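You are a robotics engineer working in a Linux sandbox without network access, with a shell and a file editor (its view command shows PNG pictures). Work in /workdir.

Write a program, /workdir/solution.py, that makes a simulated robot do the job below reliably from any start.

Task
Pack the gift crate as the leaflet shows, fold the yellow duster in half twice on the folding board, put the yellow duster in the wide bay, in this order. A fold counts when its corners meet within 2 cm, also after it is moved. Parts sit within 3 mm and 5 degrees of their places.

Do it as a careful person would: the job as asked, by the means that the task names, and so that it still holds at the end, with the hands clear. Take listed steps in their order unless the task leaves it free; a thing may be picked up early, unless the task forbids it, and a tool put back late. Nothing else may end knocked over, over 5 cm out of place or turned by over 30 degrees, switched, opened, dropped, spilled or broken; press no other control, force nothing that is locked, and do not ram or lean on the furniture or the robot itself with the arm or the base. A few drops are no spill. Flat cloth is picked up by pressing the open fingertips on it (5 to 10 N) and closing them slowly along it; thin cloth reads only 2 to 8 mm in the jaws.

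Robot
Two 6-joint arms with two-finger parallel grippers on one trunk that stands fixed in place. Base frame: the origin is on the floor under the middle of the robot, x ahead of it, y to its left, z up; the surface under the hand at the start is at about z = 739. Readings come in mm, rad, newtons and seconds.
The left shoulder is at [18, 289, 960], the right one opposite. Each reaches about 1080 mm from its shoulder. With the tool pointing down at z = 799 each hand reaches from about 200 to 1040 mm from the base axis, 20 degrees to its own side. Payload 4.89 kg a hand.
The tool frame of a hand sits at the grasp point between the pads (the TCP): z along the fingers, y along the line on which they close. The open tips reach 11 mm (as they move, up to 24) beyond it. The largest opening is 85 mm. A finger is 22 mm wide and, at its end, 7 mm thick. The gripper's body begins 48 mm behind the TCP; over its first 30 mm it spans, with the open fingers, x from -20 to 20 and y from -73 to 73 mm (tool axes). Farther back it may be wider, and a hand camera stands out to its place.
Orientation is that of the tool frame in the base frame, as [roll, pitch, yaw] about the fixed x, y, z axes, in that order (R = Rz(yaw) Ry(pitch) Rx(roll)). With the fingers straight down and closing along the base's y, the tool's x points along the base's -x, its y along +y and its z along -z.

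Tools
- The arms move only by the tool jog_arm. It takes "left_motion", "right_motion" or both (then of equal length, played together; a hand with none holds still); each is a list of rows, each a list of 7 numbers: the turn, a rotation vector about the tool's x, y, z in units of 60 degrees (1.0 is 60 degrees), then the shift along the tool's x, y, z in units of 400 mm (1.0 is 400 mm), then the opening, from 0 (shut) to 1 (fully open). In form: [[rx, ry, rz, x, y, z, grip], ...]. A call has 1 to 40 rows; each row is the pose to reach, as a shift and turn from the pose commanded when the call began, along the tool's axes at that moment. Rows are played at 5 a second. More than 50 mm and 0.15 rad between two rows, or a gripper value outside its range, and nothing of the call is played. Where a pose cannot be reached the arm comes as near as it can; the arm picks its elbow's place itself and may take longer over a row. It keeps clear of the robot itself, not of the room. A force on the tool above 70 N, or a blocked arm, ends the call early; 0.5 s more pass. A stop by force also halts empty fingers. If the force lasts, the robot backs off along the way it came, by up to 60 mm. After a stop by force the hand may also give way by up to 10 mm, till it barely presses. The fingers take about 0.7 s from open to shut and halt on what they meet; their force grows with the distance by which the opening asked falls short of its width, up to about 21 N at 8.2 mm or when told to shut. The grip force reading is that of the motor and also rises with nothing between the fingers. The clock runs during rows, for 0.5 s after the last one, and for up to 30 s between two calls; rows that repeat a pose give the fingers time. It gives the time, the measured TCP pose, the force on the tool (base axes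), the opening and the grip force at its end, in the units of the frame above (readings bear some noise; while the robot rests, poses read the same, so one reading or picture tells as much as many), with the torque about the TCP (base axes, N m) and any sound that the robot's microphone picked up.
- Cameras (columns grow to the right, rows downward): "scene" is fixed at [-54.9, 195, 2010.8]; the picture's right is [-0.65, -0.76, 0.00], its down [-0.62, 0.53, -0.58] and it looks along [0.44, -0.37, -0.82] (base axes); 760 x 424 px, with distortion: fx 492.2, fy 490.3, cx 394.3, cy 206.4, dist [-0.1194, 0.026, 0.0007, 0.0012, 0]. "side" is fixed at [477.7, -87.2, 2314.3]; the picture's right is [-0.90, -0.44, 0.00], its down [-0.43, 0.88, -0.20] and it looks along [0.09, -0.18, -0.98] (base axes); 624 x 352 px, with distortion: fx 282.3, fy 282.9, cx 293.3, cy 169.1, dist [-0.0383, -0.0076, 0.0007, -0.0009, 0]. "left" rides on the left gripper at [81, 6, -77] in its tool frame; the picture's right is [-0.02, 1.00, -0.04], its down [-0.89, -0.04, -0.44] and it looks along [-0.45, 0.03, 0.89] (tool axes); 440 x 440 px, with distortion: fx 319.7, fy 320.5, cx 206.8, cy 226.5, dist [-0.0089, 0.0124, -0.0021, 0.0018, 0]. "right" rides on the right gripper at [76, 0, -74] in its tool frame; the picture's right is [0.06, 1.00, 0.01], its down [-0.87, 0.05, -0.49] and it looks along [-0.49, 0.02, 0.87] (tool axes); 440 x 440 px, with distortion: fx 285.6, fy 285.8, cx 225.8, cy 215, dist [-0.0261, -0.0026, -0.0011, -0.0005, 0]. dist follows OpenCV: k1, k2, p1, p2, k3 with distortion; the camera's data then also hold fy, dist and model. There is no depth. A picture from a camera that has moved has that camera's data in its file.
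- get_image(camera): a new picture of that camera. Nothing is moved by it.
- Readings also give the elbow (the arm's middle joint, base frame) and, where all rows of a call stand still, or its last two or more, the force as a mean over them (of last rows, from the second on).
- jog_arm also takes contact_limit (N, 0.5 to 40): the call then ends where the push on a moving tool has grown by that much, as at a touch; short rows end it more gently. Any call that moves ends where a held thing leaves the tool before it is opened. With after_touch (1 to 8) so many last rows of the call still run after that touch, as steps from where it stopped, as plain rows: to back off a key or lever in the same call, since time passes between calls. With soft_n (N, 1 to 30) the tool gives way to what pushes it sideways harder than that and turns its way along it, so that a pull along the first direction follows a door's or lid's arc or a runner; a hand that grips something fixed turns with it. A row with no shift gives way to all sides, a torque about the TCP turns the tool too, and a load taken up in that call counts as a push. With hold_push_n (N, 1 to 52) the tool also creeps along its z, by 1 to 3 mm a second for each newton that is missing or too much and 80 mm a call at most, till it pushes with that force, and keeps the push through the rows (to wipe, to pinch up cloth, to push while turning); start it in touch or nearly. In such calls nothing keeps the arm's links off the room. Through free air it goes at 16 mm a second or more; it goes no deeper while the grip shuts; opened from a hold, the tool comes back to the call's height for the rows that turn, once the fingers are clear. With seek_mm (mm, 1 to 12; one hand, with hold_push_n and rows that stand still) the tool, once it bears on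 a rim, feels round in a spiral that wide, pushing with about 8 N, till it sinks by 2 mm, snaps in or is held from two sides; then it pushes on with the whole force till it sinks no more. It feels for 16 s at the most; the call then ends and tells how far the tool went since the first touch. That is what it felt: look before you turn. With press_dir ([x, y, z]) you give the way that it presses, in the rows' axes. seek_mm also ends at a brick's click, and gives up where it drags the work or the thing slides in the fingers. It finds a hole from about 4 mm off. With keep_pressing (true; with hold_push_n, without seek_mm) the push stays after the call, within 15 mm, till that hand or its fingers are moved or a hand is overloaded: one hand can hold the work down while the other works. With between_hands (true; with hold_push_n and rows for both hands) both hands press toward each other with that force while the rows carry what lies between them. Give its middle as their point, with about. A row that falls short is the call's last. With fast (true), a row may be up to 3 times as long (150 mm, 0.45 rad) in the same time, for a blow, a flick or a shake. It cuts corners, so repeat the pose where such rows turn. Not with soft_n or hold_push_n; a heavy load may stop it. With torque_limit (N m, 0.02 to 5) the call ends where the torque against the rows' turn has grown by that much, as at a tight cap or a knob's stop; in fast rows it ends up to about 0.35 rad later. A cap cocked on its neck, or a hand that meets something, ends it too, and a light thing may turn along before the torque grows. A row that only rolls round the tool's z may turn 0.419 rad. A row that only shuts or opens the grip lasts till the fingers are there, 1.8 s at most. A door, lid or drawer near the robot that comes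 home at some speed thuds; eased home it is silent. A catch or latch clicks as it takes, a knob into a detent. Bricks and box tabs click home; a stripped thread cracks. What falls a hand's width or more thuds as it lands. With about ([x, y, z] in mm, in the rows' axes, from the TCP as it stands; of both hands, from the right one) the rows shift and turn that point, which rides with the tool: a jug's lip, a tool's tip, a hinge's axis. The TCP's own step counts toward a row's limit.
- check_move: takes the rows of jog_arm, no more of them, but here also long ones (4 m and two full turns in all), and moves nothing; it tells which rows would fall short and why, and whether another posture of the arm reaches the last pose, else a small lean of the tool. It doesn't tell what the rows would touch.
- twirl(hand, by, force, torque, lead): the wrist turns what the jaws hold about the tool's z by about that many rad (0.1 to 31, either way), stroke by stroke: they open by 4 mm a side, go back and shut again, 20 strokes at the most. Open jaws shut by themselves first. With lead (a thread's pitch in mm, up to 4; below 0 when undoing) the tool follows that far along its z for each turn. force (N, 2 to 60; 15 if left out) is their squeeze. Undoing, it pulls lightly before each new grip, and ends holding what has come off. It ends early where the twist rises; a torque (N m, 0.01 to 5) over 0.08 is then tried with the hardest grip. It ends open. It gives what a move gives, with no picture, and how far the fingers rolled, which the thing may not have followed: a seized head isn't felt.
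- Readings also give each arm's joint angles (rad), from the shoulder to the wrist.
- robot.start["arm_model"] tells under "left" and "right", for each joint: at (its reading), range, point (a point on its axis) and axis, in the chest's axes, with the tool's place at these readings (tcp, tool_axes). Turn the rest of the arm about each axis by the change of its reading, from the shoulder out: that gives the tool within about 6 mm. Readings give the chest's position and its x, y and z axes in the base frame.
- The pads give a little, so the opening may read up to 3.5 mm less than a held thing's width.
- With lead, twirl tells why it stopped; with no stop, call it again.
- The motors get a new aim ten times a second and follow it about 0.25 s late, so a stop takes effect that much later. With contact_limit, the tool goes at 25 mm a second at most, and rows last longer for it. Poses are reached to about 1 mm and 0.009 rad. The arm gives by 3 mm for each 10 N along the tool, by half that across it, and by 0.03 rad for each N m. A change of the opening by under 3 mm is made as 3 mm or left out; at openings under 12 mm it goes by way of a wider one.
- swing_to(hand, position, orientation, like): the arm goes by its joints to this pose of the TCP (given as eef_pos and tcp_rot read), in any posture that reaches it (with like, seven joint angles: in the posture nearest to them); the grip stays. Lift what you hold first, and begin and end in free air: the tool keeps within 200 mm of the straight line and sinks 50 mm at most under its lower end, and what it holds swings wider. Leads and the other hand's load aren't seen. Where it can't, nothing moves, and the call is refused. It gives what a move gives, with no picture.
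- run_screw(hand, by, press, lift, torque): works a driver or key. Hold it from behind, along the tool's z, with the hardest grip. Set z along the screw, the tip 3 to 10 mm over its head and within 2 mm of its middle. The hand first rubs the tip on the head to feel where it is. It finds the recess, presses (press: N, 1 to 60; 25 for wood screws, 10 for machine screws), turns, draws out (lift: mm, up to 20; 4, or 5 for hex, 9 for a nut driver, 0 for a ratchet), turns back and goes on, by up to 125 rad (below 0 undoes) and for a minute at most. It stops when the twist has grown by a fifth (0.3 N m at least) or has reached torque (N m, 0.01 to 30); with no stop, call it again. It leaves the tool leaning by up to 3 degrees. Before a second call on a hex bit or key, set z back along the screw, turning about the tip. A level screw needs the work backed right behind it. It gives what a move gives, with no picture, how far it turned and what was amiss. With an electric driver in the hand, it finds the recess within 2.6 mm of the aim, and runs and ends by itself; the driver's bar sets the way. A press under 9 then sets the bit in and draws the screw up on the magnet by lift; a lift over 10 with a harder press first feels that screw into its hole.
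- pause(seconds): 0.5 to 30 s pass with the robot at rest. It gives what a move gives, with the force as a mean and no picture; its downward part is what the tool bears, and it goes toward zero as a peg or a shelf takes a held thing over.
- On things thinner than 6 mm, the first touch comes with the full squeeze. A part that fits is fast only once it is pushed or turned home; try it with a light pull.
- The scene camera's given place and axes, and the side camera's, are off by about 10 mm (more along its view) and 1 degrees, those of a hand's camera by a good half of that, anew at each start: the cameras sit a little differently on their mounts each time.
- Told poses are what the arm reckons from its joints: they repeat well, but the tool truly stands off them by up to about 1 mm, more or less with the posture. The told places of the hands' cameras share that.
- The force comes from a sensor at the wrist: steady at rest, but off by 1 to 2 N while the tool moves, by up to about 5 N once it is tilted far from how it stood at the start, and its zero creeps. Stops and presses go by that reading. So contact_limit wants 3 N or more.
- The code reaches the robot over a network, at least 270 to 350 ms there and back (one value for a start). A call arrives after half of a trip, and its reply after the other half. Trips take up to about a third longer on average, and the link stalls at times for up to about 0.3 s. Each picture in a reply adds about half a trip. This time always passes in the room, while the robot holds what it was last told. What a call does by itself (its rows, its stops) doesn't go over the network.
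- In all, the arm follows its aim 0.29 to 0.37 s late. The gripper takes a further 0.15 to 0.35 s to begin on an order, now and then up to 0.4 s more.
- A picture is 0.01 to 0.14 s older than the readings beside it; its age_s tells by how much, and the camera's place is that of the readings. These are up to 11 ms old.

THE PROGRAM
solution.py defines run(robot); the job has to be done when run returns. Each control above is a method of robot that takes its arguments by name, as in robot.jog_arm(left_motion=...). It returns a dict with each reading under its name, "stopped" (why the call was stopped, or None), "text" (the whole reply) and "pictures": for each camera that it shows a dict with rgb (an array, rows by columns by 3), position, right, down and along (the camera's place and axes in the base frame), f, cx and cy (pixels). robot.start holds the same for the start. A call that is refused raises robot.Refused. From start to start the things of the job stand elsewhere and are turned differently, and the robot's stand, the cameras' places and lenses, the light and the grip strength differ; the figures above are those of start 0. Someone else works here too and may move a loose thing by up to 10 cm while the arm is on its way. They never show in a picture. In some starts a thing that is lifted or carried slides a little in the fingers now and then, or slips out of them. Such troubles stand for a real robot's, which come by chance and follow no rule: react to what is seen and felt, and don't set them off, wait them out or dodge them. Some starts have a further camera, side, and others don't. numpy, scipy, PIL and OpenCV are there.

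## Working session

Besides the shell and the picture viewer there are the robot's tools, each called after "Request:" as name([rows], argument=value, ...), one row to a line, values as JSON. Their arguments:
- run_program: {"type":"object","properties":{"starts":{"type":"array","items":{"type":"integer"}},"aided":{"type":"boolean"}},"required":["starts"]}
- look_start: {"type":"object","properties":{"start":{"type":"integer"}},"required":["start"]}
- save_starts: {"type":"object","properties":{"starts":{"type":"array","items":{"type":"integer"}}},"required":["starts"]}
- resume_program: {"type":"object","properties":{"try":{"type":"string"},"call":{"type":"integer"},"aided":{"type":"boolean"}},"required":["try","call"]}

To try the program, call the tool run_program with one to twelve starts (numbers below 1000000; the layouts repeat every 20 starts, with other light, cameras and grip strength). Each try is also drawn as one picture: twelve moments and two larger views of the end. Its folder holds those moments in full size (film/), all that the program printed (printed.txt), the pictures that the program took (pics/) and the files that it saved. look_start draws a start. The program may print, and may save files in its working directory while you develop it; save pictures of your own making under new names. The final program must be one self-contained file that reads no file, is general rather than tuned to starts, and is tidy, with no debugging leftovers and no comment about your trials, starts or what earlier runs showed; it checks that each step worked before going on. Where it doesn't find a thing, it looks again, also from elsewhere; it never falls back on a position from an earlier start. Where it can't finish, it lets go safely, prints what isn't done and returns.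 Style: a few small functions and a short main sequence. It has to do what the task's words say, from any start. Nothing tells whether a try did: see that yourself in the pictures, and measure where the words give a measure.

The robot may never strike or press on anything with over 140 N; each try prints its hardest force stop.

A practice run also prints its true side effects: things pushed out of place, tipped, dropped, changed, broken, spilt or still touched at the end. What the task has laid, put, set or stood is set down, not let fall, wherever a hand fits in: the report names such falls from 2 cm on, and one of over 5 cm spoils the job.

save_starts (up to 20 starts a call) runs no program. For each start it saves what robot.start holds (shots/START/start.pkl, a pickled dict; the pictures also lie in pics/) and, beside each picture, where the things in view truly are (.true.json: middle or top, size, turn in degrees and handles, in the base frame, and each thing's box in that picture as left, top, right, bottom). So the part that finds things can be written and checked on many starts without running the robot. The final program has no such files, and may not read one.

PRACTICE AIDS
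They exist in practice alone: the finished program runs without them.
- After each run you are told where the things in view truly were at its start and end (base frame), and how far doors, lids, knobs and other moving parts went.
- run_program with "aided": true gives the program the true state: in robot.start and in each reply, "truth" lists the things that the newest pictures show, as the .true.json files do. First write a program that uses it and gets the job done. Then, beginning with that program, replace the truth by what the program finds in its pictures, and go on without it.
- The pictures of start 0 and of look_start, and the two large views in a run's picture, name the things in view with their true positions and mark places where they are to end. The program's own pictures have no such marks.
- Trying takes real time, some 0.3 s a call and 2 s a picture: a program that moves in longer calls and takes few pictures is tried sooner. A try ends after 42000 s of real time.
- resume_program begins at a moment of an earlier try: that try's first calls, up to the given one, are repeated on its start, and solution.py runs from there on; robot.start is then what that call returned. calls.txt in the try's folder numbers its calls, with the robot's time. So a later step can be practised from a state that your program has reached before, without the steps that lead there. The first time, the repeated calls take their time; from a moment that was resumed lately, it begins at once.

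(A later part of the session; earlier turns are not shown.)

View /workdir/v/a.png

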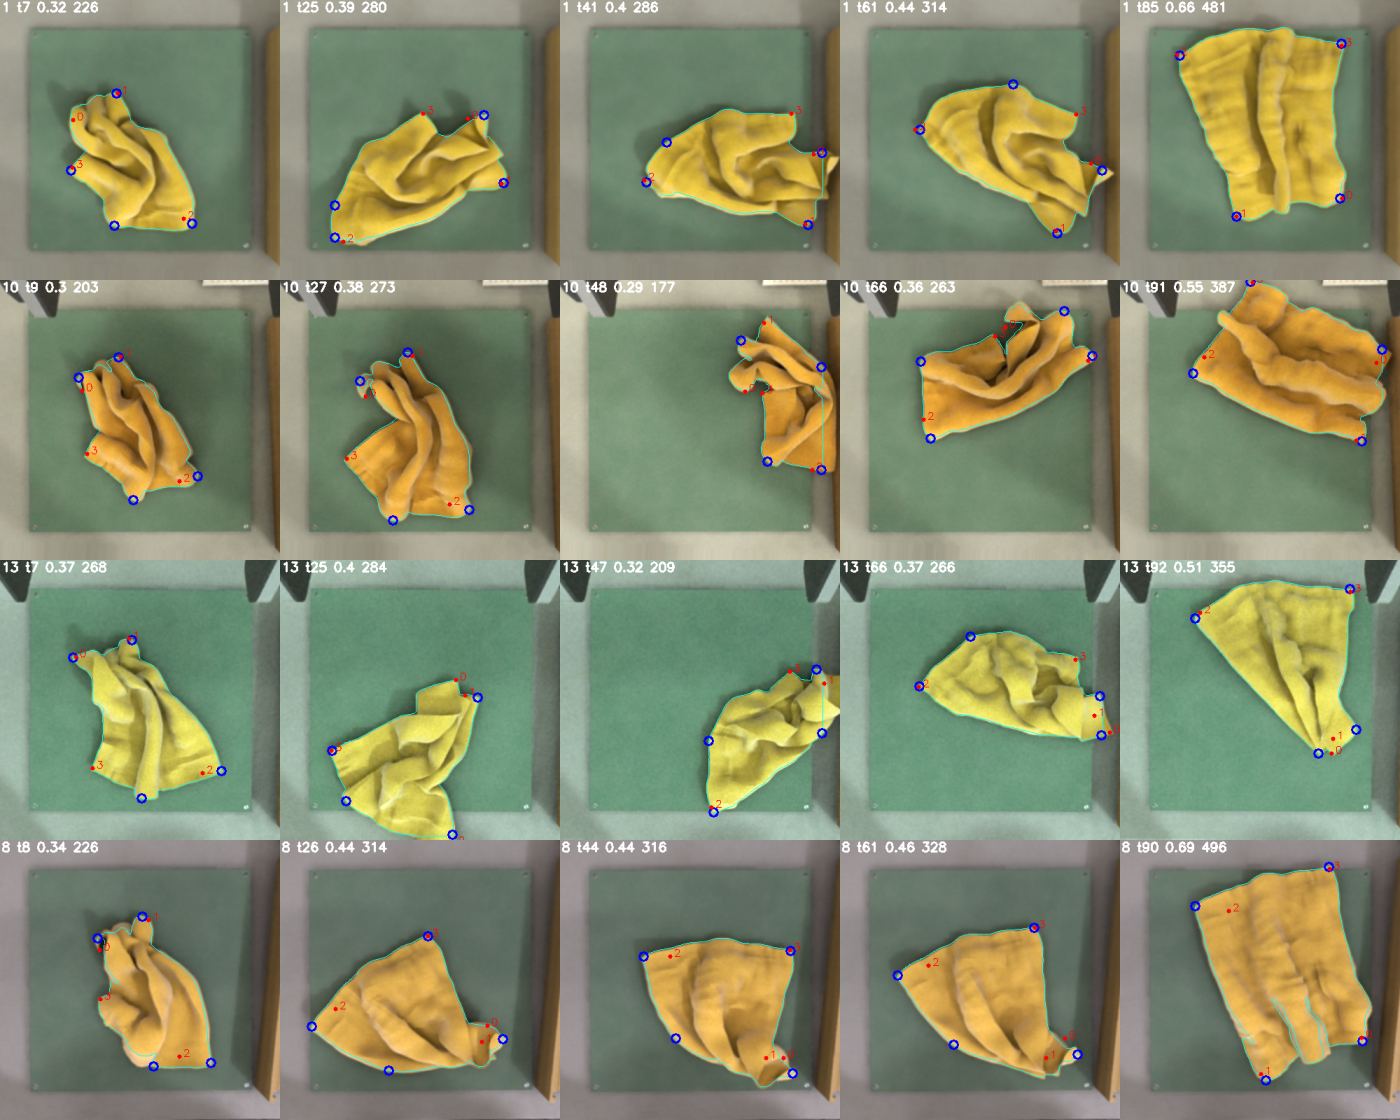

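```bash
cd /workdir && ls && wc -l src/*.py debug.py && cat src/a_core.py src/g_clothsee.py
```

```text
base.py
cal
debug.py
dev.py
ex1.py
ex10.py
ex11.py
ex12.py
ex13.py
ex2.py
ex3.py
ex4.py
ex5.py
ex6.py
ex7.py
ex8.py
ex9.py
exlib.py
last.sh
mont.py
old2_h_cloth.py
old_g.py
old_h_cloth.py
pics
psum.py
runs
shots
solution.py
src
start0
summ.py
t_cal.py
t_cloth.py
t_find.py
t_hand.py
t_heaps.py
t_last.py
t_m.py
t_pick.py
t_plan.py
t_quick.py
t_snap.py
t_stock.py
t_x.py
tools.py
v
  330 src/a_core.py
   52 src/b_calib.py
  109 src/c_vision.py
  213 src/d_things.py
  117 src/e_bench.py
  353 src/f_pack.py
   56 src/g_clothsee.py
  195 src/h_cloth.py
   84 debug.py
 1509 total
"""Pack the gift crate by its leaflet, fold the yellow duster twice and lay it in the wide bay.

Lengths are in mm and angles in rad, in the robot's base frame unless a name says otherwise.
"""
import itertools

import cv2
import numpy as np
from scipy import ndimage
from scipy.optimize import least_squares
from scipy.spatial.transform import Rotation

UP = np.array([0.0, 0.0, 1.0])
DEG = np.pi / 180
FULL_OPENING = 85.0
SLOW, BRISK = 45.0, 80.0  # mm a row


class Failed(Exception):
    """A step could not be done."""


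# ---------------------------------------------------------------- geometry

def unit(v):
    return v / np.maximum(np.linalg.norm(v, axis=-1, keepdims=True), 1e-9)


def wrap(angle, period=2 * np.pi):
    return (angle + period / 2) % period - period / 2


def heading(angle):
    return np.array([np.cos(angle), np.sin(angle), 0.0])


def bearing(v):
    return np.arctan2(v[1], v[0])


def turn(vector):
    return cv2.Rodrigues(np.asarray(vector, float))[0]


def turn_vector(matrix):
    return Rotation.from_matrix(matrix).as_rotvec()


class Pose:
    """A frame: calling it takes points from its own axes into its parent's."""

    def __init__(self, p, R=None):
        self.p = np.array(p, float)
        self.R = np.eye(3) if R is None else R

    def __call__(self, points):
        return np.asarray(points, float) @ self.R.T + self.p

    def __matmul__(self, other):
        return Pose(self(other.p), self.R @ other.R)

    def __add__(self, shift):
        return Pose(self.p + shift, self.R)

    def local(self, points):
        return (np.asarray(points, float) - self.p) @ self.R

    def inverse(self):
        return Pose(-self.p @ self.R, self.R.T)

    @property
    def yaw(self):
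        return bearing(self.R[:, 0])


def level(p, yaw=0.0):
    """An upright frame."""
    return Pose(p, turn(UP * yaw))


def tool(p, yaw=0.0, pitch=0.0):
    """Fingers down with the camera behind them as seen along yaw; pitch tips them forward."""
    return Pose(p, turn(UP * yaw) @ turn([0, -pitch, 0]) @ np.diag([-1.0, 1.0, -1.0]))


def tip_reach(opening):
    """How far the fingertips stand beyond the TCP."""
    return np.interp(opening, [0, 17, 34, 51, 68, 85], [23.8, 23.8, 22.7, 20.4, 16.4, 10.5])


def lattice(xs, ys, zs):
    return np.array(list(itertools.product(xs, ys, zs)), float)


def sheet(xs, ys, z=0.0):
    """A level grid of points, indexed by x and then y."""
    return np.stack(np.meshgrid(xs, ys, [z], indexing="ij"), -1)[:, :, 0].astype(float)


def finger_blocks(opening):
    """The corners of convex blocks that make up the two fingers, in tool axes."""
    inner, tip = opening / 2, tip_reach(opening)
    levels = [(11, inner, inner + 7, tip), (11, inner, inner + 10, tip - 20), (11, inner, inner + 14, tip - 37),
              (19, inner, inner + 30, tip - 45), (20, 0, max(inner + 30, 62), -80)]
    return [np.vstack([lattice([-x, 0, x], [side * y0, side * y1], [z]) for x, y0, y1, z in pair])
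            for side in (1, -1) for pair in zip(levels, levels[1:])]


PALM = lattice([-32, 32], [-40, 40], [-80, -66])
CAMERA_AND_PLUG = np.vstack([lattice([60, 85, 112], [-25, 0, 25], [-105, -68]), lattice([-58], [-20, 20], [-72])])


def hand_points(opening):
    """Points all over the outside of the hand, in tool axes."""
    blocks = finger_blocks(opening)
    return np.vstack(blocks + [(block[:6] + block[6:]) / 2 for block in blocks] + [PALM, CAMERA_AND_PLUG])


def beyond(a, b):
    """The signed distance from a corner, given those from its two faces."""
    return np.hypot(np.maximum(a, 0), np.maximum(b, 0)) + np.minimum(np.maximum(a, b), 0)


class Box:
    """An obstacle between two corners, given in a frame; its upright edges may be rounded."""

    def __init__(self, frame, low, high, radius=0.0):
        self.frame, self.low, self.high, self.radius = frame, np.array(low, float), np.array(high, float), radius

    def distance(self, points):
        q = self.frame.local(points)
        x, y, z = np.moveaxis(np.maximum(self.low - q, q - self.high), -1, 0)
        return beyond(beyond(x + self.radius, y + self.radius) - self.radius, z)

    def corners(self):
        return self.frame(lattice(*zip(self.low, self.high)))

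    def hides(self, points, eye):
        q = self.frame.local(points)
        ray = self.frame.local(eye) - q + 1e-9
        a, b = (self.low + 0.3 - q) / ray, (self.high - 0.3 - q) / ray
        return np.maximum(np.minimum(a, b).max(-1), 0) < np.minimum(np.maximum(a, b).min(-1), 1)


# ---------------------------------------------------------------- cameras

class Picture:
    """A picture and its camera. The owner's mount_error corrects the camera's told place."""

    def __init__(self, data, owner=None):
        self.rgb = np.ascontiguousarray(data["rgb"], np.uint8)
        u, _, vt = np.linalg.svd(np.array([data["right"], data["down"], data["along"]], float).T)
        self.told = Pose(data["position"], u @ vt)
        self.owner = owner
        self.focal = np.array([data["f"], data.get("fy", data["f"])], float)
        self.centre = np.array([data["cx"], data["cy"]], float)
        self.dist = np.array(data.get("dist", np.zeros(5)), float)
        self.tone = np.log(cv2.GaussianBlur(self.rgb.astype(np.float32), (0, 0), 0.6) + 12)
        self.clear = np.pad(np.ones(np.subtract(self.rgb.shape[:2], 6), np.float32), 3)
        for block in finger_blocks(owner.width + 4) + [PALM] + owner.load if owner else []:
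            self.hide(owner.pose(block), margin=9)

    @property
    def pose(self):
        return self.told @ self.owner.mount_error if self.owner else self.told

    def pixels(self, points):
        q = self.pose.local(points)
        depth = np.maximum(q[..., 2], 1e-3)
        x, y = np.clip(q[..., 0] / depth, -1.4, 1.4), np.clip(q[..., 1] / depth, -1.4, 1.4)
        k1, k2, p1, p2, k3 = self.dist
        r = x * x + y * y
        gain = 1 + r * (k1 + r * (k2 + r * k3))
        bent = [x * gain + 2 * p1 * x * y + p2 * (r + 2 * x * x),
                y * gain + 2 * p2 * x * y + p1 * (r + 2 * y * y)]
        return np.stack(bent, -1) * self.focal + self.centre

    def hide(self, corners, margin=3):
        """Leave out the part of the picture that a convex body covers."""
        hull = cv2.convexHull(self.pixels(corners).round().astype(np.int32))
        cv2.fillConvexPoly(self.clear, hull, 0)
        cv2.polylines(self.clear, [hull], True, 0, 2 * margin)

    def sights(self, pixels):
        """Lines of sight through pixels, in the camera's axes."""
        bent = (np.asarray(pixels, float).reshape(-1, 1, 2) - self.centre) / self.focal
        flat = cv2.undistortPoints(bent, np.eye(3), self.dist).reshape(-1, 2)
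        return unit(np.column_stack([flat, np.ones(len(flat))]))

    def on_level(self, pixels, z):
        pose = self.pose
        rays = self.sights(pixels) @ pose.R.T
        return pose.p + rays * (z - pose.p[2]) / np.minimum(rays[:, 2:], -1e-3)

    def at(self, pixels):
        """Log colours at a grid of pixels, and which of them are in clear view."""
        pixels = pixels.astype(np.float32)
        return (cv2.remap(self.tone, pixels, None, cv2.INTER_LINEAR, borderMode=cv2.BORDER_REPLICATE),
                cv2.remap(self.clear, pixels, None, cv2.INTER_NEAREST) > 0)

    def sample(self, points):
        return self.at(self.pixels(points))


# ---------------------------------------------------------------- arms

class Arm:
    UPPER, FORE, SIDESTEP, WRIST, HAND = 426.0, 392.0, 134.0, 100.0, 242.0

    def __init__(self, robot, name):
        self.robot, self.name = robot, name
        self.side = 1 if name == "left" else -1
        start = robot.start
        self.base = np.add(start["chest position"], start["arm_model"][name]["point"][0])
        self.rest = tool(self.base + [300, self.side * 60, 100])
        self.read(start)
        self.opening = min(self.width, FULL_OPENING)
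        self.mount_error = Pose(np.zeros(3))
        self.grey = np.zeros(3)
        self.load = []  # convex blocks of what it holds, in tool axes
        self.picture = Picture(start["pictures"][name], self)
        self.mount = self.pose.inverse() @ self.picture.told

    def read(self, reply):
        key = self.name + "_"
        self.pose = Pose(reply[key + "eef_pos"], Rotation.from_euler("xyz", reply[key + "tcp_rot"]).as_matrix())
        self.width = reply[key + "width"]
        self.force = np.array(reply[key + "wrist_force"], float)
        self.torque = 1000 * np.array(reply[key + "torque"], float)
        self.reply = reply

    def look(self):
        self.picture = Picture(self.robot.get_image(camera=self.name)["pictures"][self.name], self)
        return self.picture

    def posture(self, pose):
        """For a tool pose: the corners of the arm from the elbow on, its stretch and the hand's roll."""
        wrist = pose([0, 0, -self.HAND])
        out = wrist - self.base
        swing = bearing(out) + self.side * np.arcsin(min(1.0, self.SIDESTEP / np.hypot(*out[:2])))
        left = heading(swing + np.pi / 2)
        ahead = unit(np.cross(pose.R[:, 2], left))
        knuckle = wrist - self.WRIST * ahead
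        end = knuckle + self.side * self.SIDESTEP * left
        stretch = np.linalg.norm(end - self.base)
        along = (stretch ** 2 + self.UPPER ** 2 - self.FORE ** 2) / (2 * stretch)
        line = (end - self.base) / stretch
        elbow = self.base + along * line + np.sqrt(max(self.UPPER ** 2 - along ** 2, 0)) * np.cross(line, left)
        roll = np.arctan2(-ahead @ pose.R[:, 1], -ahead @ pose.R[:, 0])
        corners = [elbow, end, end + self.side * 15 * left, knuckle, knuckle - 15 * ahead, wrist,
                   pose([0, 0, -self.HAND - 15]), pose([0, 0, -115])]
        return np.array(corners), stretch, roll

    def reaches(self, pose, slack=0):
        _, stretch, roll = self.posture(pose)
        return 170 < stretch < 800 + 8 * slack and abs(roll) < 2.92 + 0.08 * slack

    def spheres(self, pose):
        """Centres of spheres of 45 mm radius that cover the arm from the elbow to the gripper's body."""
        corners = self.posture(pose)[0]
        return np.concatenate([np.linspace(a, b, 2 + int(np.linalg.norm(b - a) / 35))
                               for a, b in zip(corners, corners[1:])])

    def coordinates(self, pose):
        """Place, lean and yaw, with the yaw counted the way the wrist can roll."""
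        axis = np.cross(-UP, pose.R[:, 2])
        lean = unit(axis) * np.arctan2(np.linalg.norm(axis), -pose.R[2, 2])
        yaw = bearing(-(turn(-lean) @ pose.R)[:, 0])
        near = bearing(pose.p - self.base) + self.posture(pose)[2]
        return np.r_[pose.p, lean[:2], near + wrap(yaw - near)]

    def steps(self, start, goal, step):
        """How many rows the way takes, at so many mm a row."""
        way = self.coordinates(goal) - self.coordinates(start)
        swing = 0.13 if step <= SLOW else 0.3
        return max(1, int(np.ceil(max(np.linalg.norm(way[:3]) / step, np.linalg.norm(way[3:]) / swing))))

    def line(self, start, goal, count):
        way = np.linspace(self.coordinates(start), self.coordinates(goal), count + 1)[1:]
        return [Pose(c[:3], turn([c[3], c[4], 0]) @ tool(c[:3], c[5]).R) for c in way]

    def rows(self, poses, openings):
        steps = [self.pose.inverse() @ pose for pose in poses]
        return [[*map(float, turn_vector(s.R) / (60 * DEG)), *map(float, s.p / 400), float(w / FULL_OPENING)]
                for s, w in zip(steps, openings)]

    def play(self, poses, opening=None, **options):
        return play({self: poses}, opening, **options)

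    def move(self, *goals, **options):
        return move({self: goals}, **options)

    def viewpoint(self, target, distance, yaw, slant):
        """The tool pose that shows the target clear of the fingers, seen at a slant from the vertical."""
        sight = self.mount.R @ unit(np.array([0, -0.18, 1]))
        pose = tool(target, yaw, slant - np.arctan2(-sight[0], sight[2]))
        return pose + -pose.R @ (self.mount.p + distance * sight)


def play(paths, opening=None, **options):
    """Run one arm or both through their poses. Returns why they stopped early, or None."""
    total, done = len(next(iter(paths.values()))), 0
    openings = {arm: np.broadcast_to(arm.opening if opening is None else opening, total) for arm in paths}
    while done < total:
        end = done + 1
        while end < min(total, done + 40) and all(np.trace(arm.pose.R.T @ paths[arm][end].R) > -0.6 for arm in paths):
            end += 1
        rows = {arm.name + "_motion": arm.rows(paths[arm][done:end], openings[arm][done:end]) for arm in paths}
        reply = next(iter(paths)).robot.jog_arm(**rows, **options)
        for arm, poses in paths.items():
            arm.read(reply)
            arm.opening = openings[arm][end - 1]
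        if reply["stopped"]:
            return reply["stopped"]
        if any(np.linalg.norm(arm.pose.p - poses[end - 1].p) > 12 for arm, poses in paths.items()):
            return "the arm fell short"
        done = end
    return None


def move(goals, opening=None, step=SLOW, **options):
    """Move one arm or both, in step, along straight lines through their goals."""
    paths = {arm: [arm.pose] for arm in goals}
    for stage in zip(*goals.values()):
        count = max(arm.steps(paths[arm][-1], goal, step) for arm, goal in zip(goals, stage))
        for arm, goal in zip(goals, stage):
            paths[arm] += arm.line(paths[arm][-1], goal, count)
    if step > SLOW:
        options["fast"] = True
    return play({arm: poses[1:] for arm, poses in paths.items()}, opening, **options)


# ---------------------------------------------------------------- seeing the duster

FIRM_HALF = BOARD_HALF - 13  # a fingertip chatters on the board's very edge
FAR_LEFT, NEAR_LEFT, NEAR_RIGHT, FAR_RIGHT = range(4)


def toward(degrees):
    return heading(degrees * DEG)[:2]


class Cloth:
    """The duster's outline from above, in table axes, with the tightest box round it and its corners."""

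    def __init__(self, picture, table, hidden=()):
        points = sheet(np.arange(-260, 260), np.arange(-260, 300), BOARD_TOP + 3)
        tone, clear = picture.sample(table(points))
        red, blue = np.moveaxis(chroma(cv2.GaussianBlur(tone, (0, 0), 1) - picture.owner.grey), -1, 0)
        yellow = clear & (red > 0.02) & (blue < -0.25)
        for box in hidden:
            yellow &= ~box.hides(table(points), picture.pose.p)
        labels, count = ndimage.label(ndimage.binary_opening(yellow, iterations=2))
        on_board = np.abs(points[..., :2]).max(-1) < BOARD_HALF
        sizes = ndimage.sum(on_board, labels, np.arange(1, count + 1))
        if not count or sizes.max() < 3000:
            raise Failed("the duster is not to be seen on the folding board")
        self.mask = ndimage.binary_fill_holes(labels == 1 + sizes.argmax())
        self.points, self.depth = points[..., :2], ndimage.distance_transform_edt(self.mask)
        self.area = self.mask.sum()
        trace = max(cv2.findContours(np.uint8(self.mask), cv2.RETR_EXTERNAL, cv2.CHAIN_APPROX_NONE)[0], key=len)
        self.outline = ndimage.gaussian_filter1d(self.points[trace[:, 0, 1], trace[:, 0, 0]], 2, axis=0, mode="wrap")
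        middle, size, angle = cv2.minAreaRect(np.float32(self.outline))
        self.middle, self.yaw = np.array(middle), 10 + wrap(angle - 10, 90)
        self.size = np.roll(size, round((angle - self.yaw) / 90))
        self.fill = self.area / self.size.prod()
        self.corners = np.array([self.tip(self.yaw + angle) for angle in (45, 135, 225, 315)])
        self.sides = np.linalg.norm(self.corners - np.roll(self.corners, -1, 0), axis=1)

    def tip(self, direction):
        """The point that juts out most that way."""
        jut = self.outline - (np.roll(self.outline, 20, 0) + np.roll(self.outline, -20, 0)) / 2
        return self.outline[((self.outline + 1.5 * jut) @ toward(direction)).argmax()]

    def foothold(self, target, yaw=0, bite=0, margin=9):
        """The place nearest to the target where both fingertips stand well on the cloth and on the board."""
        firm = (self.depth >= margin) & (np.abs(self.points).max(-1) < FIRM_HALF)
        finger = np.round(toward(yaw + 90) * bite / 2).astype(int)
        places = self.points[firm & np.roll(firm, finger, (0, 1)) & np.roll(firm, -finger, (0, 1))]
        return places[np.linalg.norm(places - target, axis=1).argmin()]

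    def midline(self, direction):
        """The ends of the line that halves the cloth and runs about that way."""
        middles = (self.corners + np.roll(self.corners, -1, 0)) / 2
        first = (unit(middles - np.roll(middles, 2, 0)) @ toward(direction)).argmax()
        return middles[first], middles[first - 2]
```

```bash
cd /workdir && cat src/h_cloth.py debug.py ex10.py
```

```text
# ---------------------------------------------------------------- spreading and folding the duster

SPREAD = level([-6, -5, 0], 9 * DEG)(rectangle(127, 127, 0))[:, :2]  # where its corners go, in table axes
OUTWARD = (55, 130, 238, -22)  # which way they point while it lies in a heap
BITE = 44.0
PINCH_PITCH = 25  # an upright hand chatters when it presses close to its own shoulder


def see_duster(bench):
    bench.park(bench.right)
    bench.left.move(bench.left.pose, opening=FULL_OPENING)
    return Cloth(bench.view(bench.left, [0, 0, 0], 400, 0, 0), bench.table, [bench.crate.bulk()])


def fingertips(bench, arm, place, height, yaw, roll=0.0, pitch=PINCH_PITCH):
    """The pose with the shut fingertips this high over a place on the board; angles in degrees, in table axes."""
    pitch = -arm.side * pitch
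    pose = bench.table @ tool([*place, BOARD_TOP + height], yaw * DEG, pitch * DEG)
    pose = Pose(pose.p, turn(bench.table.R @ heading(yaw * DEG) * roll * DEG) @ pose.R)
    return pose + -pose.R @ [np.clip(pitch / 2, -8, 8), 0, tip_reach(0)]


def tip_load(arm):
    """The upward force on the fingertips, and by how much the one on the tool's +y side bears more than the other."""
    torque = arm.torque - np.cross(arm.pose.R[:, 2] * tip_reach(arm.opening), arm.force)
    return np.array([arm.force[2], torque @ np.cross(arm.pose.R[:, 1], UP) / (arm.opening / 2 + 4)])


def press(grips, push):
    """Set the fingertips down and load them evenly, to about this many newtons a hand."""
    move({arm: [pose + 8 * UP] * 4 for arm, pose in grips.items()}, step=20)
    free = {arm: tip_load(arm) for arm in grips}
    goals = {arm: pose + UP * (tip_reach(arm.opening) - tip_reach(0) + 1 - 0.25 * push) for arm, pose in grips.items()}
    for _ in range(8):
        move({arm: [pose] * 4 for arm, pose in goals.items()}, step=5)
        lack = {arm: ([push, 0] + free[arm] - tip_load(arm)) * [1, arm.opening > 20] for arm in grips}
        if all((np.abs(v) < [1.5 + 0.12 * push, 1 + 0.15 * push]).all() for v in lack.values()):
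            break
        for arm, (force, lean) in lack.items():
            tip = arm.pose([0, 0, tip_reach(arm.opening)])
            roll = turn(np.cross(arm.pose.R[:, 1], UP) * np.clip(-0.022 * lean / push, -0.03, 0.03))
            goals[arm] = Pose(tip, roll) @ (arm.pose + -tip) + -UP * np.clip(0.33 * force, -4, 5)
    note("  load", _, *[(tip_load(arm) - free[arm]).round() for arm in grips])


def slide_fingers(arms, opening):
    """Open or shut the fingers slowly, with their tips staying at one height."""
    start = next(iter(arms)).opening
    widths = np.linspace(start, opening, 1 + int(np.ceil(abs(opening - start) / 8)))[1:]
    play({arm: [arm.pose @ Pose([0, 0, tip_reach(start) - tip_reach(w)]) for w in widths] for arm in arms}, widths)


def pinch(grips, push):
    """Press the open fingertips on the cloth and shut them along it. Tells whether each hand got some."""
    press(grips, push)
    legs("pressed", grips)
    slide_fingers(grips, 0)
    legs("shut", grips)
    move({arm: [arm.pose + UP * (10 + 0.33 * push)] for arm in grips}, step=8)
    return all(arm.width > 0.4 for arm in grips)


def back_off(goals, opening=None, step=12):
    """A move away from the cloth, which goes on when the cloth drops off the fingers."""
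    for _ in range(3):
        if not move(goals, opening, step):
            return


def let_go(arms, opening):
    back_off({arm: [arm.pose] for arm in arms}, opening)
    back_off({arm: [arm.pose @ Pose([0, 0, -12])] for arm in arms}, step=6)
    back_off({arm: [arm.pose] for arm in arms}, opening + 20)
    back_off({arm: [arm.pose @ Pose([0, 0, -60])] for arm in arms})


def within_reach(arm, pose, axis=None):
    """The pose, leant about its fingertips toward the arm's shoulder as far as is needed to get there."""
    tip = pose([0, 0, tip_reach(0)])
    axis = unit(np.cross(tip - arm.base, UP)) if axis is None else axis
    for angle in np.arange(0, 56) * DEG:
        lean = turn(axis * angle)
        leant = Pose(tip + lean @ (pose.p - tip), lean @ pose.R)
        if arm.reaches(leant):
            return leant
    raise Failed(f"the duster lies out of the {arm.name} hand's reach")


def approach(bench, arm, pose, opening):
    way = bench.route(arm, arm.pose, pose, 115 if bench.parked(arm) else 30)
    if way is None or arm.move(*way, opening=opening, step=BRISK + 0.01):
        raise Failed(f"the {arm.name} hand does not get to the duster")


def take(bench, places, yaw, push, bite=BITE, pitch=PINCH_PITCH):
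    """Pinch the duster with one hand or both."""
    grips = {arm: fingertips(bench, arm, place, 0, yaw, 0, pitch) for arm, place in places.items()}
    grips = {arm: within_reach(arm, pose + 40 * UP, -pose.R[:, 1]) + -40 * UP for arm, pose in grips.items()}
    for arm, pose in grips.items():
        approach(bench, arm, pose + 40 * UP, bite)
    held = pinch(grips, push)
    note("take", push, [(*p.round().astype(int).tolist(), a.width) for a, p in places.items()])
    return held


def carry(bench, offsets, *stages, step=20, **options):
    """Move the hands as one through stages of place, height, yaw and more; offsets are theirs from that place."""
    def pose(arm, place, height, yaw, *more):
        place = place + turn(UP * yaw * DEG)[:2, :2] @ offsets[arm]
        return within_reach(arm, fingertips(bench, arm, place, height, yaw, *more))

    return move({arm: [pose(arm, *stage) for stage in stages] for arm in offsets}, step=step, **options)


def slide(bench, stages, opening, push, run_up=(0, 0)):
    """Press the left fingertips on the cloth and slide it through stages of place and yaw."""
    arm = bench.left
    farthest = max(np.linalg.norm(place - bench.table.local(arm.base)[:2]) for place, _ in stages)
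    pitch = np.interp(farthest, [680, 870], [33, 0])
    start, *way = (fingertips(bench, arm, place, 0, yaw, 0, pitch) for place, yaw in stages)
    approach(bench, arm, start + bench.table.R @ [*run_up, 38], opening)
    press({arm: start}, push)
    sunk = arm.pose.p - start.p
    for pose in way:
        back_off({arm: [pose + sunk]})
        note("  slid", arm.force.round(), *gaps()[1:] * (opening > 0))
    back_off({arm: [arm.pose + 40 * UP]}, step=20)
    return see_duster(bench)


def pull_corners(bench, cloth):
    for which in (FAR_LEFT, FAR_RIGHT, NEAR_LEFT, NEAR_RIGHT):
        tip, goal = cloth.tip(OUTWARD[which]), SPREAD[which]
        if np.linalg.norm(tip - goal) > 12:
            place = cloth.foothold(tip, margin=11)
            end = np.clip(goal - np.linalg.norm(place - tip) * unit(goal), -FIRM_HALF, FIRM_HALF)
            cloth = slide(bench, [(place, 0), (end, 0)], 0, 6, run_up=22 * unit(cloth.middle - tip))
    return cloth


def swivel(bench, cloth, angle, goal):
    """Turn the cloth on the board by so many degrees and bring its middle to the goal."""
    return slide(bench, [(cloth.middle, -angle / 2), ([0, 25], -angle / 3), ([0, 25], angle / 3), (goal, angle / 2)], 60, 12)


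def dangle(bench, cloth):
    """Slide the near side out over the table's edge, where what is tucked under falls open, and back."""
    x, y = cloth.corners[[NEAR_LEFT, NEAR_RIGHT]].mean(0) + [115, 0]
    return slide(bench, [([x, y], 0), ([-FIRM_HALF, y], 0), ([-FIRM_HALF, y], 0), ([10, 5], 0)], 60, 14)


def is_flat(cloth):
    return cloth.sides.min() > 0.94 * cloth.sides.max() > 220 and cloth.fill > 0.9


def spread(bench):
    cloth = pull_corners(bench, see_duster(bench))
    if cloth.fill < 0.84 or cloth.size.min() < 215:
        cloth = pull_corners(bench, cloth)
    for _ in range(3):
        cloth = dangle(bench, swivel(bench, cloth, -90 - cloth.yaw, [0, 5]))
        if is_flat(cloth):
            break
    return cloth


def lay_down(bench, hands, start, way, yaw, roll):
    """Lower the hanging cloth while moving on, so that its two halves trail and settle on each other."""
    path = ((0, 140), (0, 140), (5, 116), (50, 86), (100, 44), (135, 11))
    carry(bench, hands, *((start + along * toward(way), height, yaw, roll, 0) for along, height in path[:2]))
    legs("hang", hands)
    carry(bench, hands, *((start + along * toward(way), height, yaw, roll, 0) for along, height in path[2:]), step=12)
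    note("laid", *gaps())


def first_fold(bench, cloth, push, roll):
    far, near = swivel(bench, cloth, 28 - cloth.yaw, [0, 12]).midline(28)
    middle, half, yaw = (far + near) / 2, np.linalg.norm(far - near) / 2 - 17, bearing(far - near) / DEG
    note("before", *gaps(), (corners()[:, :2].mean(0) - middle).round())
    if take(bench, {arm: middle + arm.side * half * toward(yaw) for arm in bench.arms[::-1]}, yaw, push):
        hands = {arm: [arm.side * half, 0] for arm in bench.arms}
        carry(bench, hands, (middle, 140, yaw))
        lay_down(bench, hands, [55, -15], 155, 65, -roll)
    let_go(bench.arms, 24)


def second_fold(bench, cloth, push, bite, roll):
    far, near = cloth.midline(-25)
    middle, yaw, hands = (far + near) / 2, bearing(far - near) / DEG, {bench.left: [0, 0]}
    if take(bench, {bench.left: middle + 8 * toward(yaw)}, yaw, push, bite, 33):
        carry(bench, hands, (middle, 140, yaw))
        lay_down(bench, hands, [20, -60], 90, 0, -roll)
    let_go(hands, 28)

# ---- development hooks
import json as _json, sys as _sys
np.set_printoptions(precision=2,suppress=True,linewidth=200)
LOG={'looks':[],'notes':[]}; STATE={}
def note(*a):
    b=STATE.get('bench'); t=max(x.reply['t'] for x in b.arms) if b else 0
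    open('notes.txt','a').write(f'{t:.0f} '+' '.join(str(x) for x in a).replace('array','').replace('np.float64','')+'\n')
def _look(self):
    r=self.robot.get_image(camera=self.name); f=_sys._getframe(1); names=[]
    while f and len(names)<6: names.append(f.f_code.co_name); f=f.f_back
    b=STATE.get('bench')
    LOG['looks'].append({'arm':self.name,'width':self.width,'by':names,'tag':STATE.get('tag'),'truth':r.get('truth'),'t':self.reply['t'],
        'err':[self.mount_error.p.tolist(),self.mount_error.R.tolist()],'grey':list(map(float,self.grey)),'mount':[self.mount.p.tolist(),self.mount.R.tolist()],
        'table':[*b.table.p,b.table.yaw] if b and b.table else None})
    _json.dump(LOG,open('log.json','w'))
    self.picture=Picture(r['pictures'][self.name],self); return self.picture
Arm.look=_look
_init=Bench.__init__
def _i(self,robot): _init(self,robot); STATE['bench']=self
Bench.__init__=_i
_play=play
def play(paths,opening=None,**o):
    s=_play(paths,opening,**o)
    for a,p in paths.items():
        e=a.pose.p-p[-1].p
        if (s and 'changed by' not in s) or (not s and np.linalg.norm(e)>7 and 'hold_push_n' not in o): note('!!',a.name,s,e,_sys._getframe(2).f_code.co_name,_sys._getframe(3).f_code.co_name)
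    t=next(iter(paths)).reply['text']
    for l in t.split('\n'):
        if 'sound' in l or 'heard' in l or (s=='the arm fell short' and not l.startswith(('left_','right_','chest','t:','stops'))): note('>>',l[:260])
    return s
def true(name):
    for l in LOG['looks'][::-1]:
        T=[t for t in l['truth'] or [] if name in t['name']]
        if T: return T
def quick(robot):
    import pickle
    d=robot.get_image(camera='left')['pictures']['left']; q=pickle.load(open('/workdir/cal/quick.pkl','rb'))[round(d['f'],1),round(d['cx'],1)]
    class Rb:
        start=pickle.load(open(f'/workdir/shots/{q["s"]}/start.pkl','rb'))
        def __getattr__(s,n): return getattr(robot,n)
    b=Bench(Rb()); r=robot.pause(seconds=.5); b.table=level(q['table'][:3],q['table'][3]); STATE['s']=q['s']; STATE['T']=q['T']
    for a in b.arms: a.read(r); a.opening=min(a.width,85); a.mount_error=Pose(*q['err'][a.name]); a.grey=q['grey'][a.name]
    c=[t for t in q['T'] if 'crate' in t['name']][0]; s=c['size'][0]/176; F=level([*c['centre'][:2],b.table.p[2]],(c['yaw']+90)*DEG)
    class C:
        bulk=lambda _:Box(F,[-158*s,-95*s,0],[158*s,95*s,50*s]); bay=lambda _:F@Pose([-56*s,0,5.5*s])
    b.crate=C(); return b
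def corners():
    b=STATE['bench']; T=[t for t in max((a.reply for a in b.arms),key=lambda r:r['t']).get('truth') or [] if 'duster' in t['name']] or true('duster')
    return b.table.local(T[0]['own_corners'])
def snap(*arms):
    for a in arms: a.look()
    note('snap',corners().round().astype(int).tolist(),[a.width for a in arms])
def gaps():
    c=corners(); return [int(np.linalg.norm(c[i]-c[j])) for i,j in((0,1),(2,3),(1,2),(3,0),(0,2),(1,3))],c.round().astype(int).tolist()
def legs(t,arms):
    b=STATE['bench']; c=corners(); out=[]
    for a in arms:
        p=b.table.local(a.pose([0,0,24])); d=np.linalg.norm(c-p,axis=1); i=sorted(np.argsort(d)[:4//len(arms)]); out+=[a.name[0],{int(k):int(round(d[k])) for k in i},a.width,'F',int(a.force[2])]
    note(t,*out,*([c.round().astype(int).tolist()] if 'hang' in t else []))
_see=see_duster
def see_duster(b):
    c=_see(b); note('  see',true('duster')[0]['lies_open'],c.size.round(),round(c.fill,2),round(c.yaw),c.sides.round().astype(int)); return c
def _truth():
    b=STATE['bench']; r=max((a.reply for a in b.arms),key=lambda r:r['t']); l=LOG['looks'][-1]
    return (l['truth'] if l['t']>=r['t'] else r.get('truth')) or []
def _near(part,p):
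    T=[t for t in _truth() if {'long divider':'long pale','short divider':'short dark'}.get(part.name,part.name) in t['name']]
    return min(T,key=lambda t:np.linalg.norm(t['centre']-p)) if T else None
def _off(part,F):
    h=(part.RIM if isinstance(part,Crate) else part.height)*part.scale/2; t=_near(part,F([0,0,h]))
    if not t: return 'unseen'
    return '(%.1f %.1f %.1f y%.0f t%d)'%(*(F.local(t['centre'])-[0,0,h]),wrap(t['yaw']-F.yaw/DEG,90)*(not isinstance(part,Round)),t['tilt'])
def err(part): return _off(part,part.pose)
def inhand(part,arm,grip): return _off(part,arm.pose@grip.inverse())
def seat_err(part):
    b=STATE['bench']; t=_near(b.crate,b.crate.pose.p)
    return _off(part,seat_of(b,part)+np.r_[t['centre'][:2]-b.crate.pose.p[:2],0]) if t else 'no crate'
def guarded(f):
    def run(robot):
        try: f(robot)
        except Exception:
            import traceback; note("CRASH",[(f.name,f.lineno) for f in traceback.extract_tb(_sys.exc_info()[2])][1:],repr(_sys.exc_info()[1]))
    return run

@guarded
def run(robot):
    b=quick(robot); L,R=b.arms; s=STATE['s']
    c=spread(b); note('FLAT',*gaps())
    first_fold(b,c,18,22); c=see_duster(b); note('FOLD1',*gaps())
    second_fold(b,c,28,56,25); c=see_duster(b); note('FOLD2',*gaps())
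```

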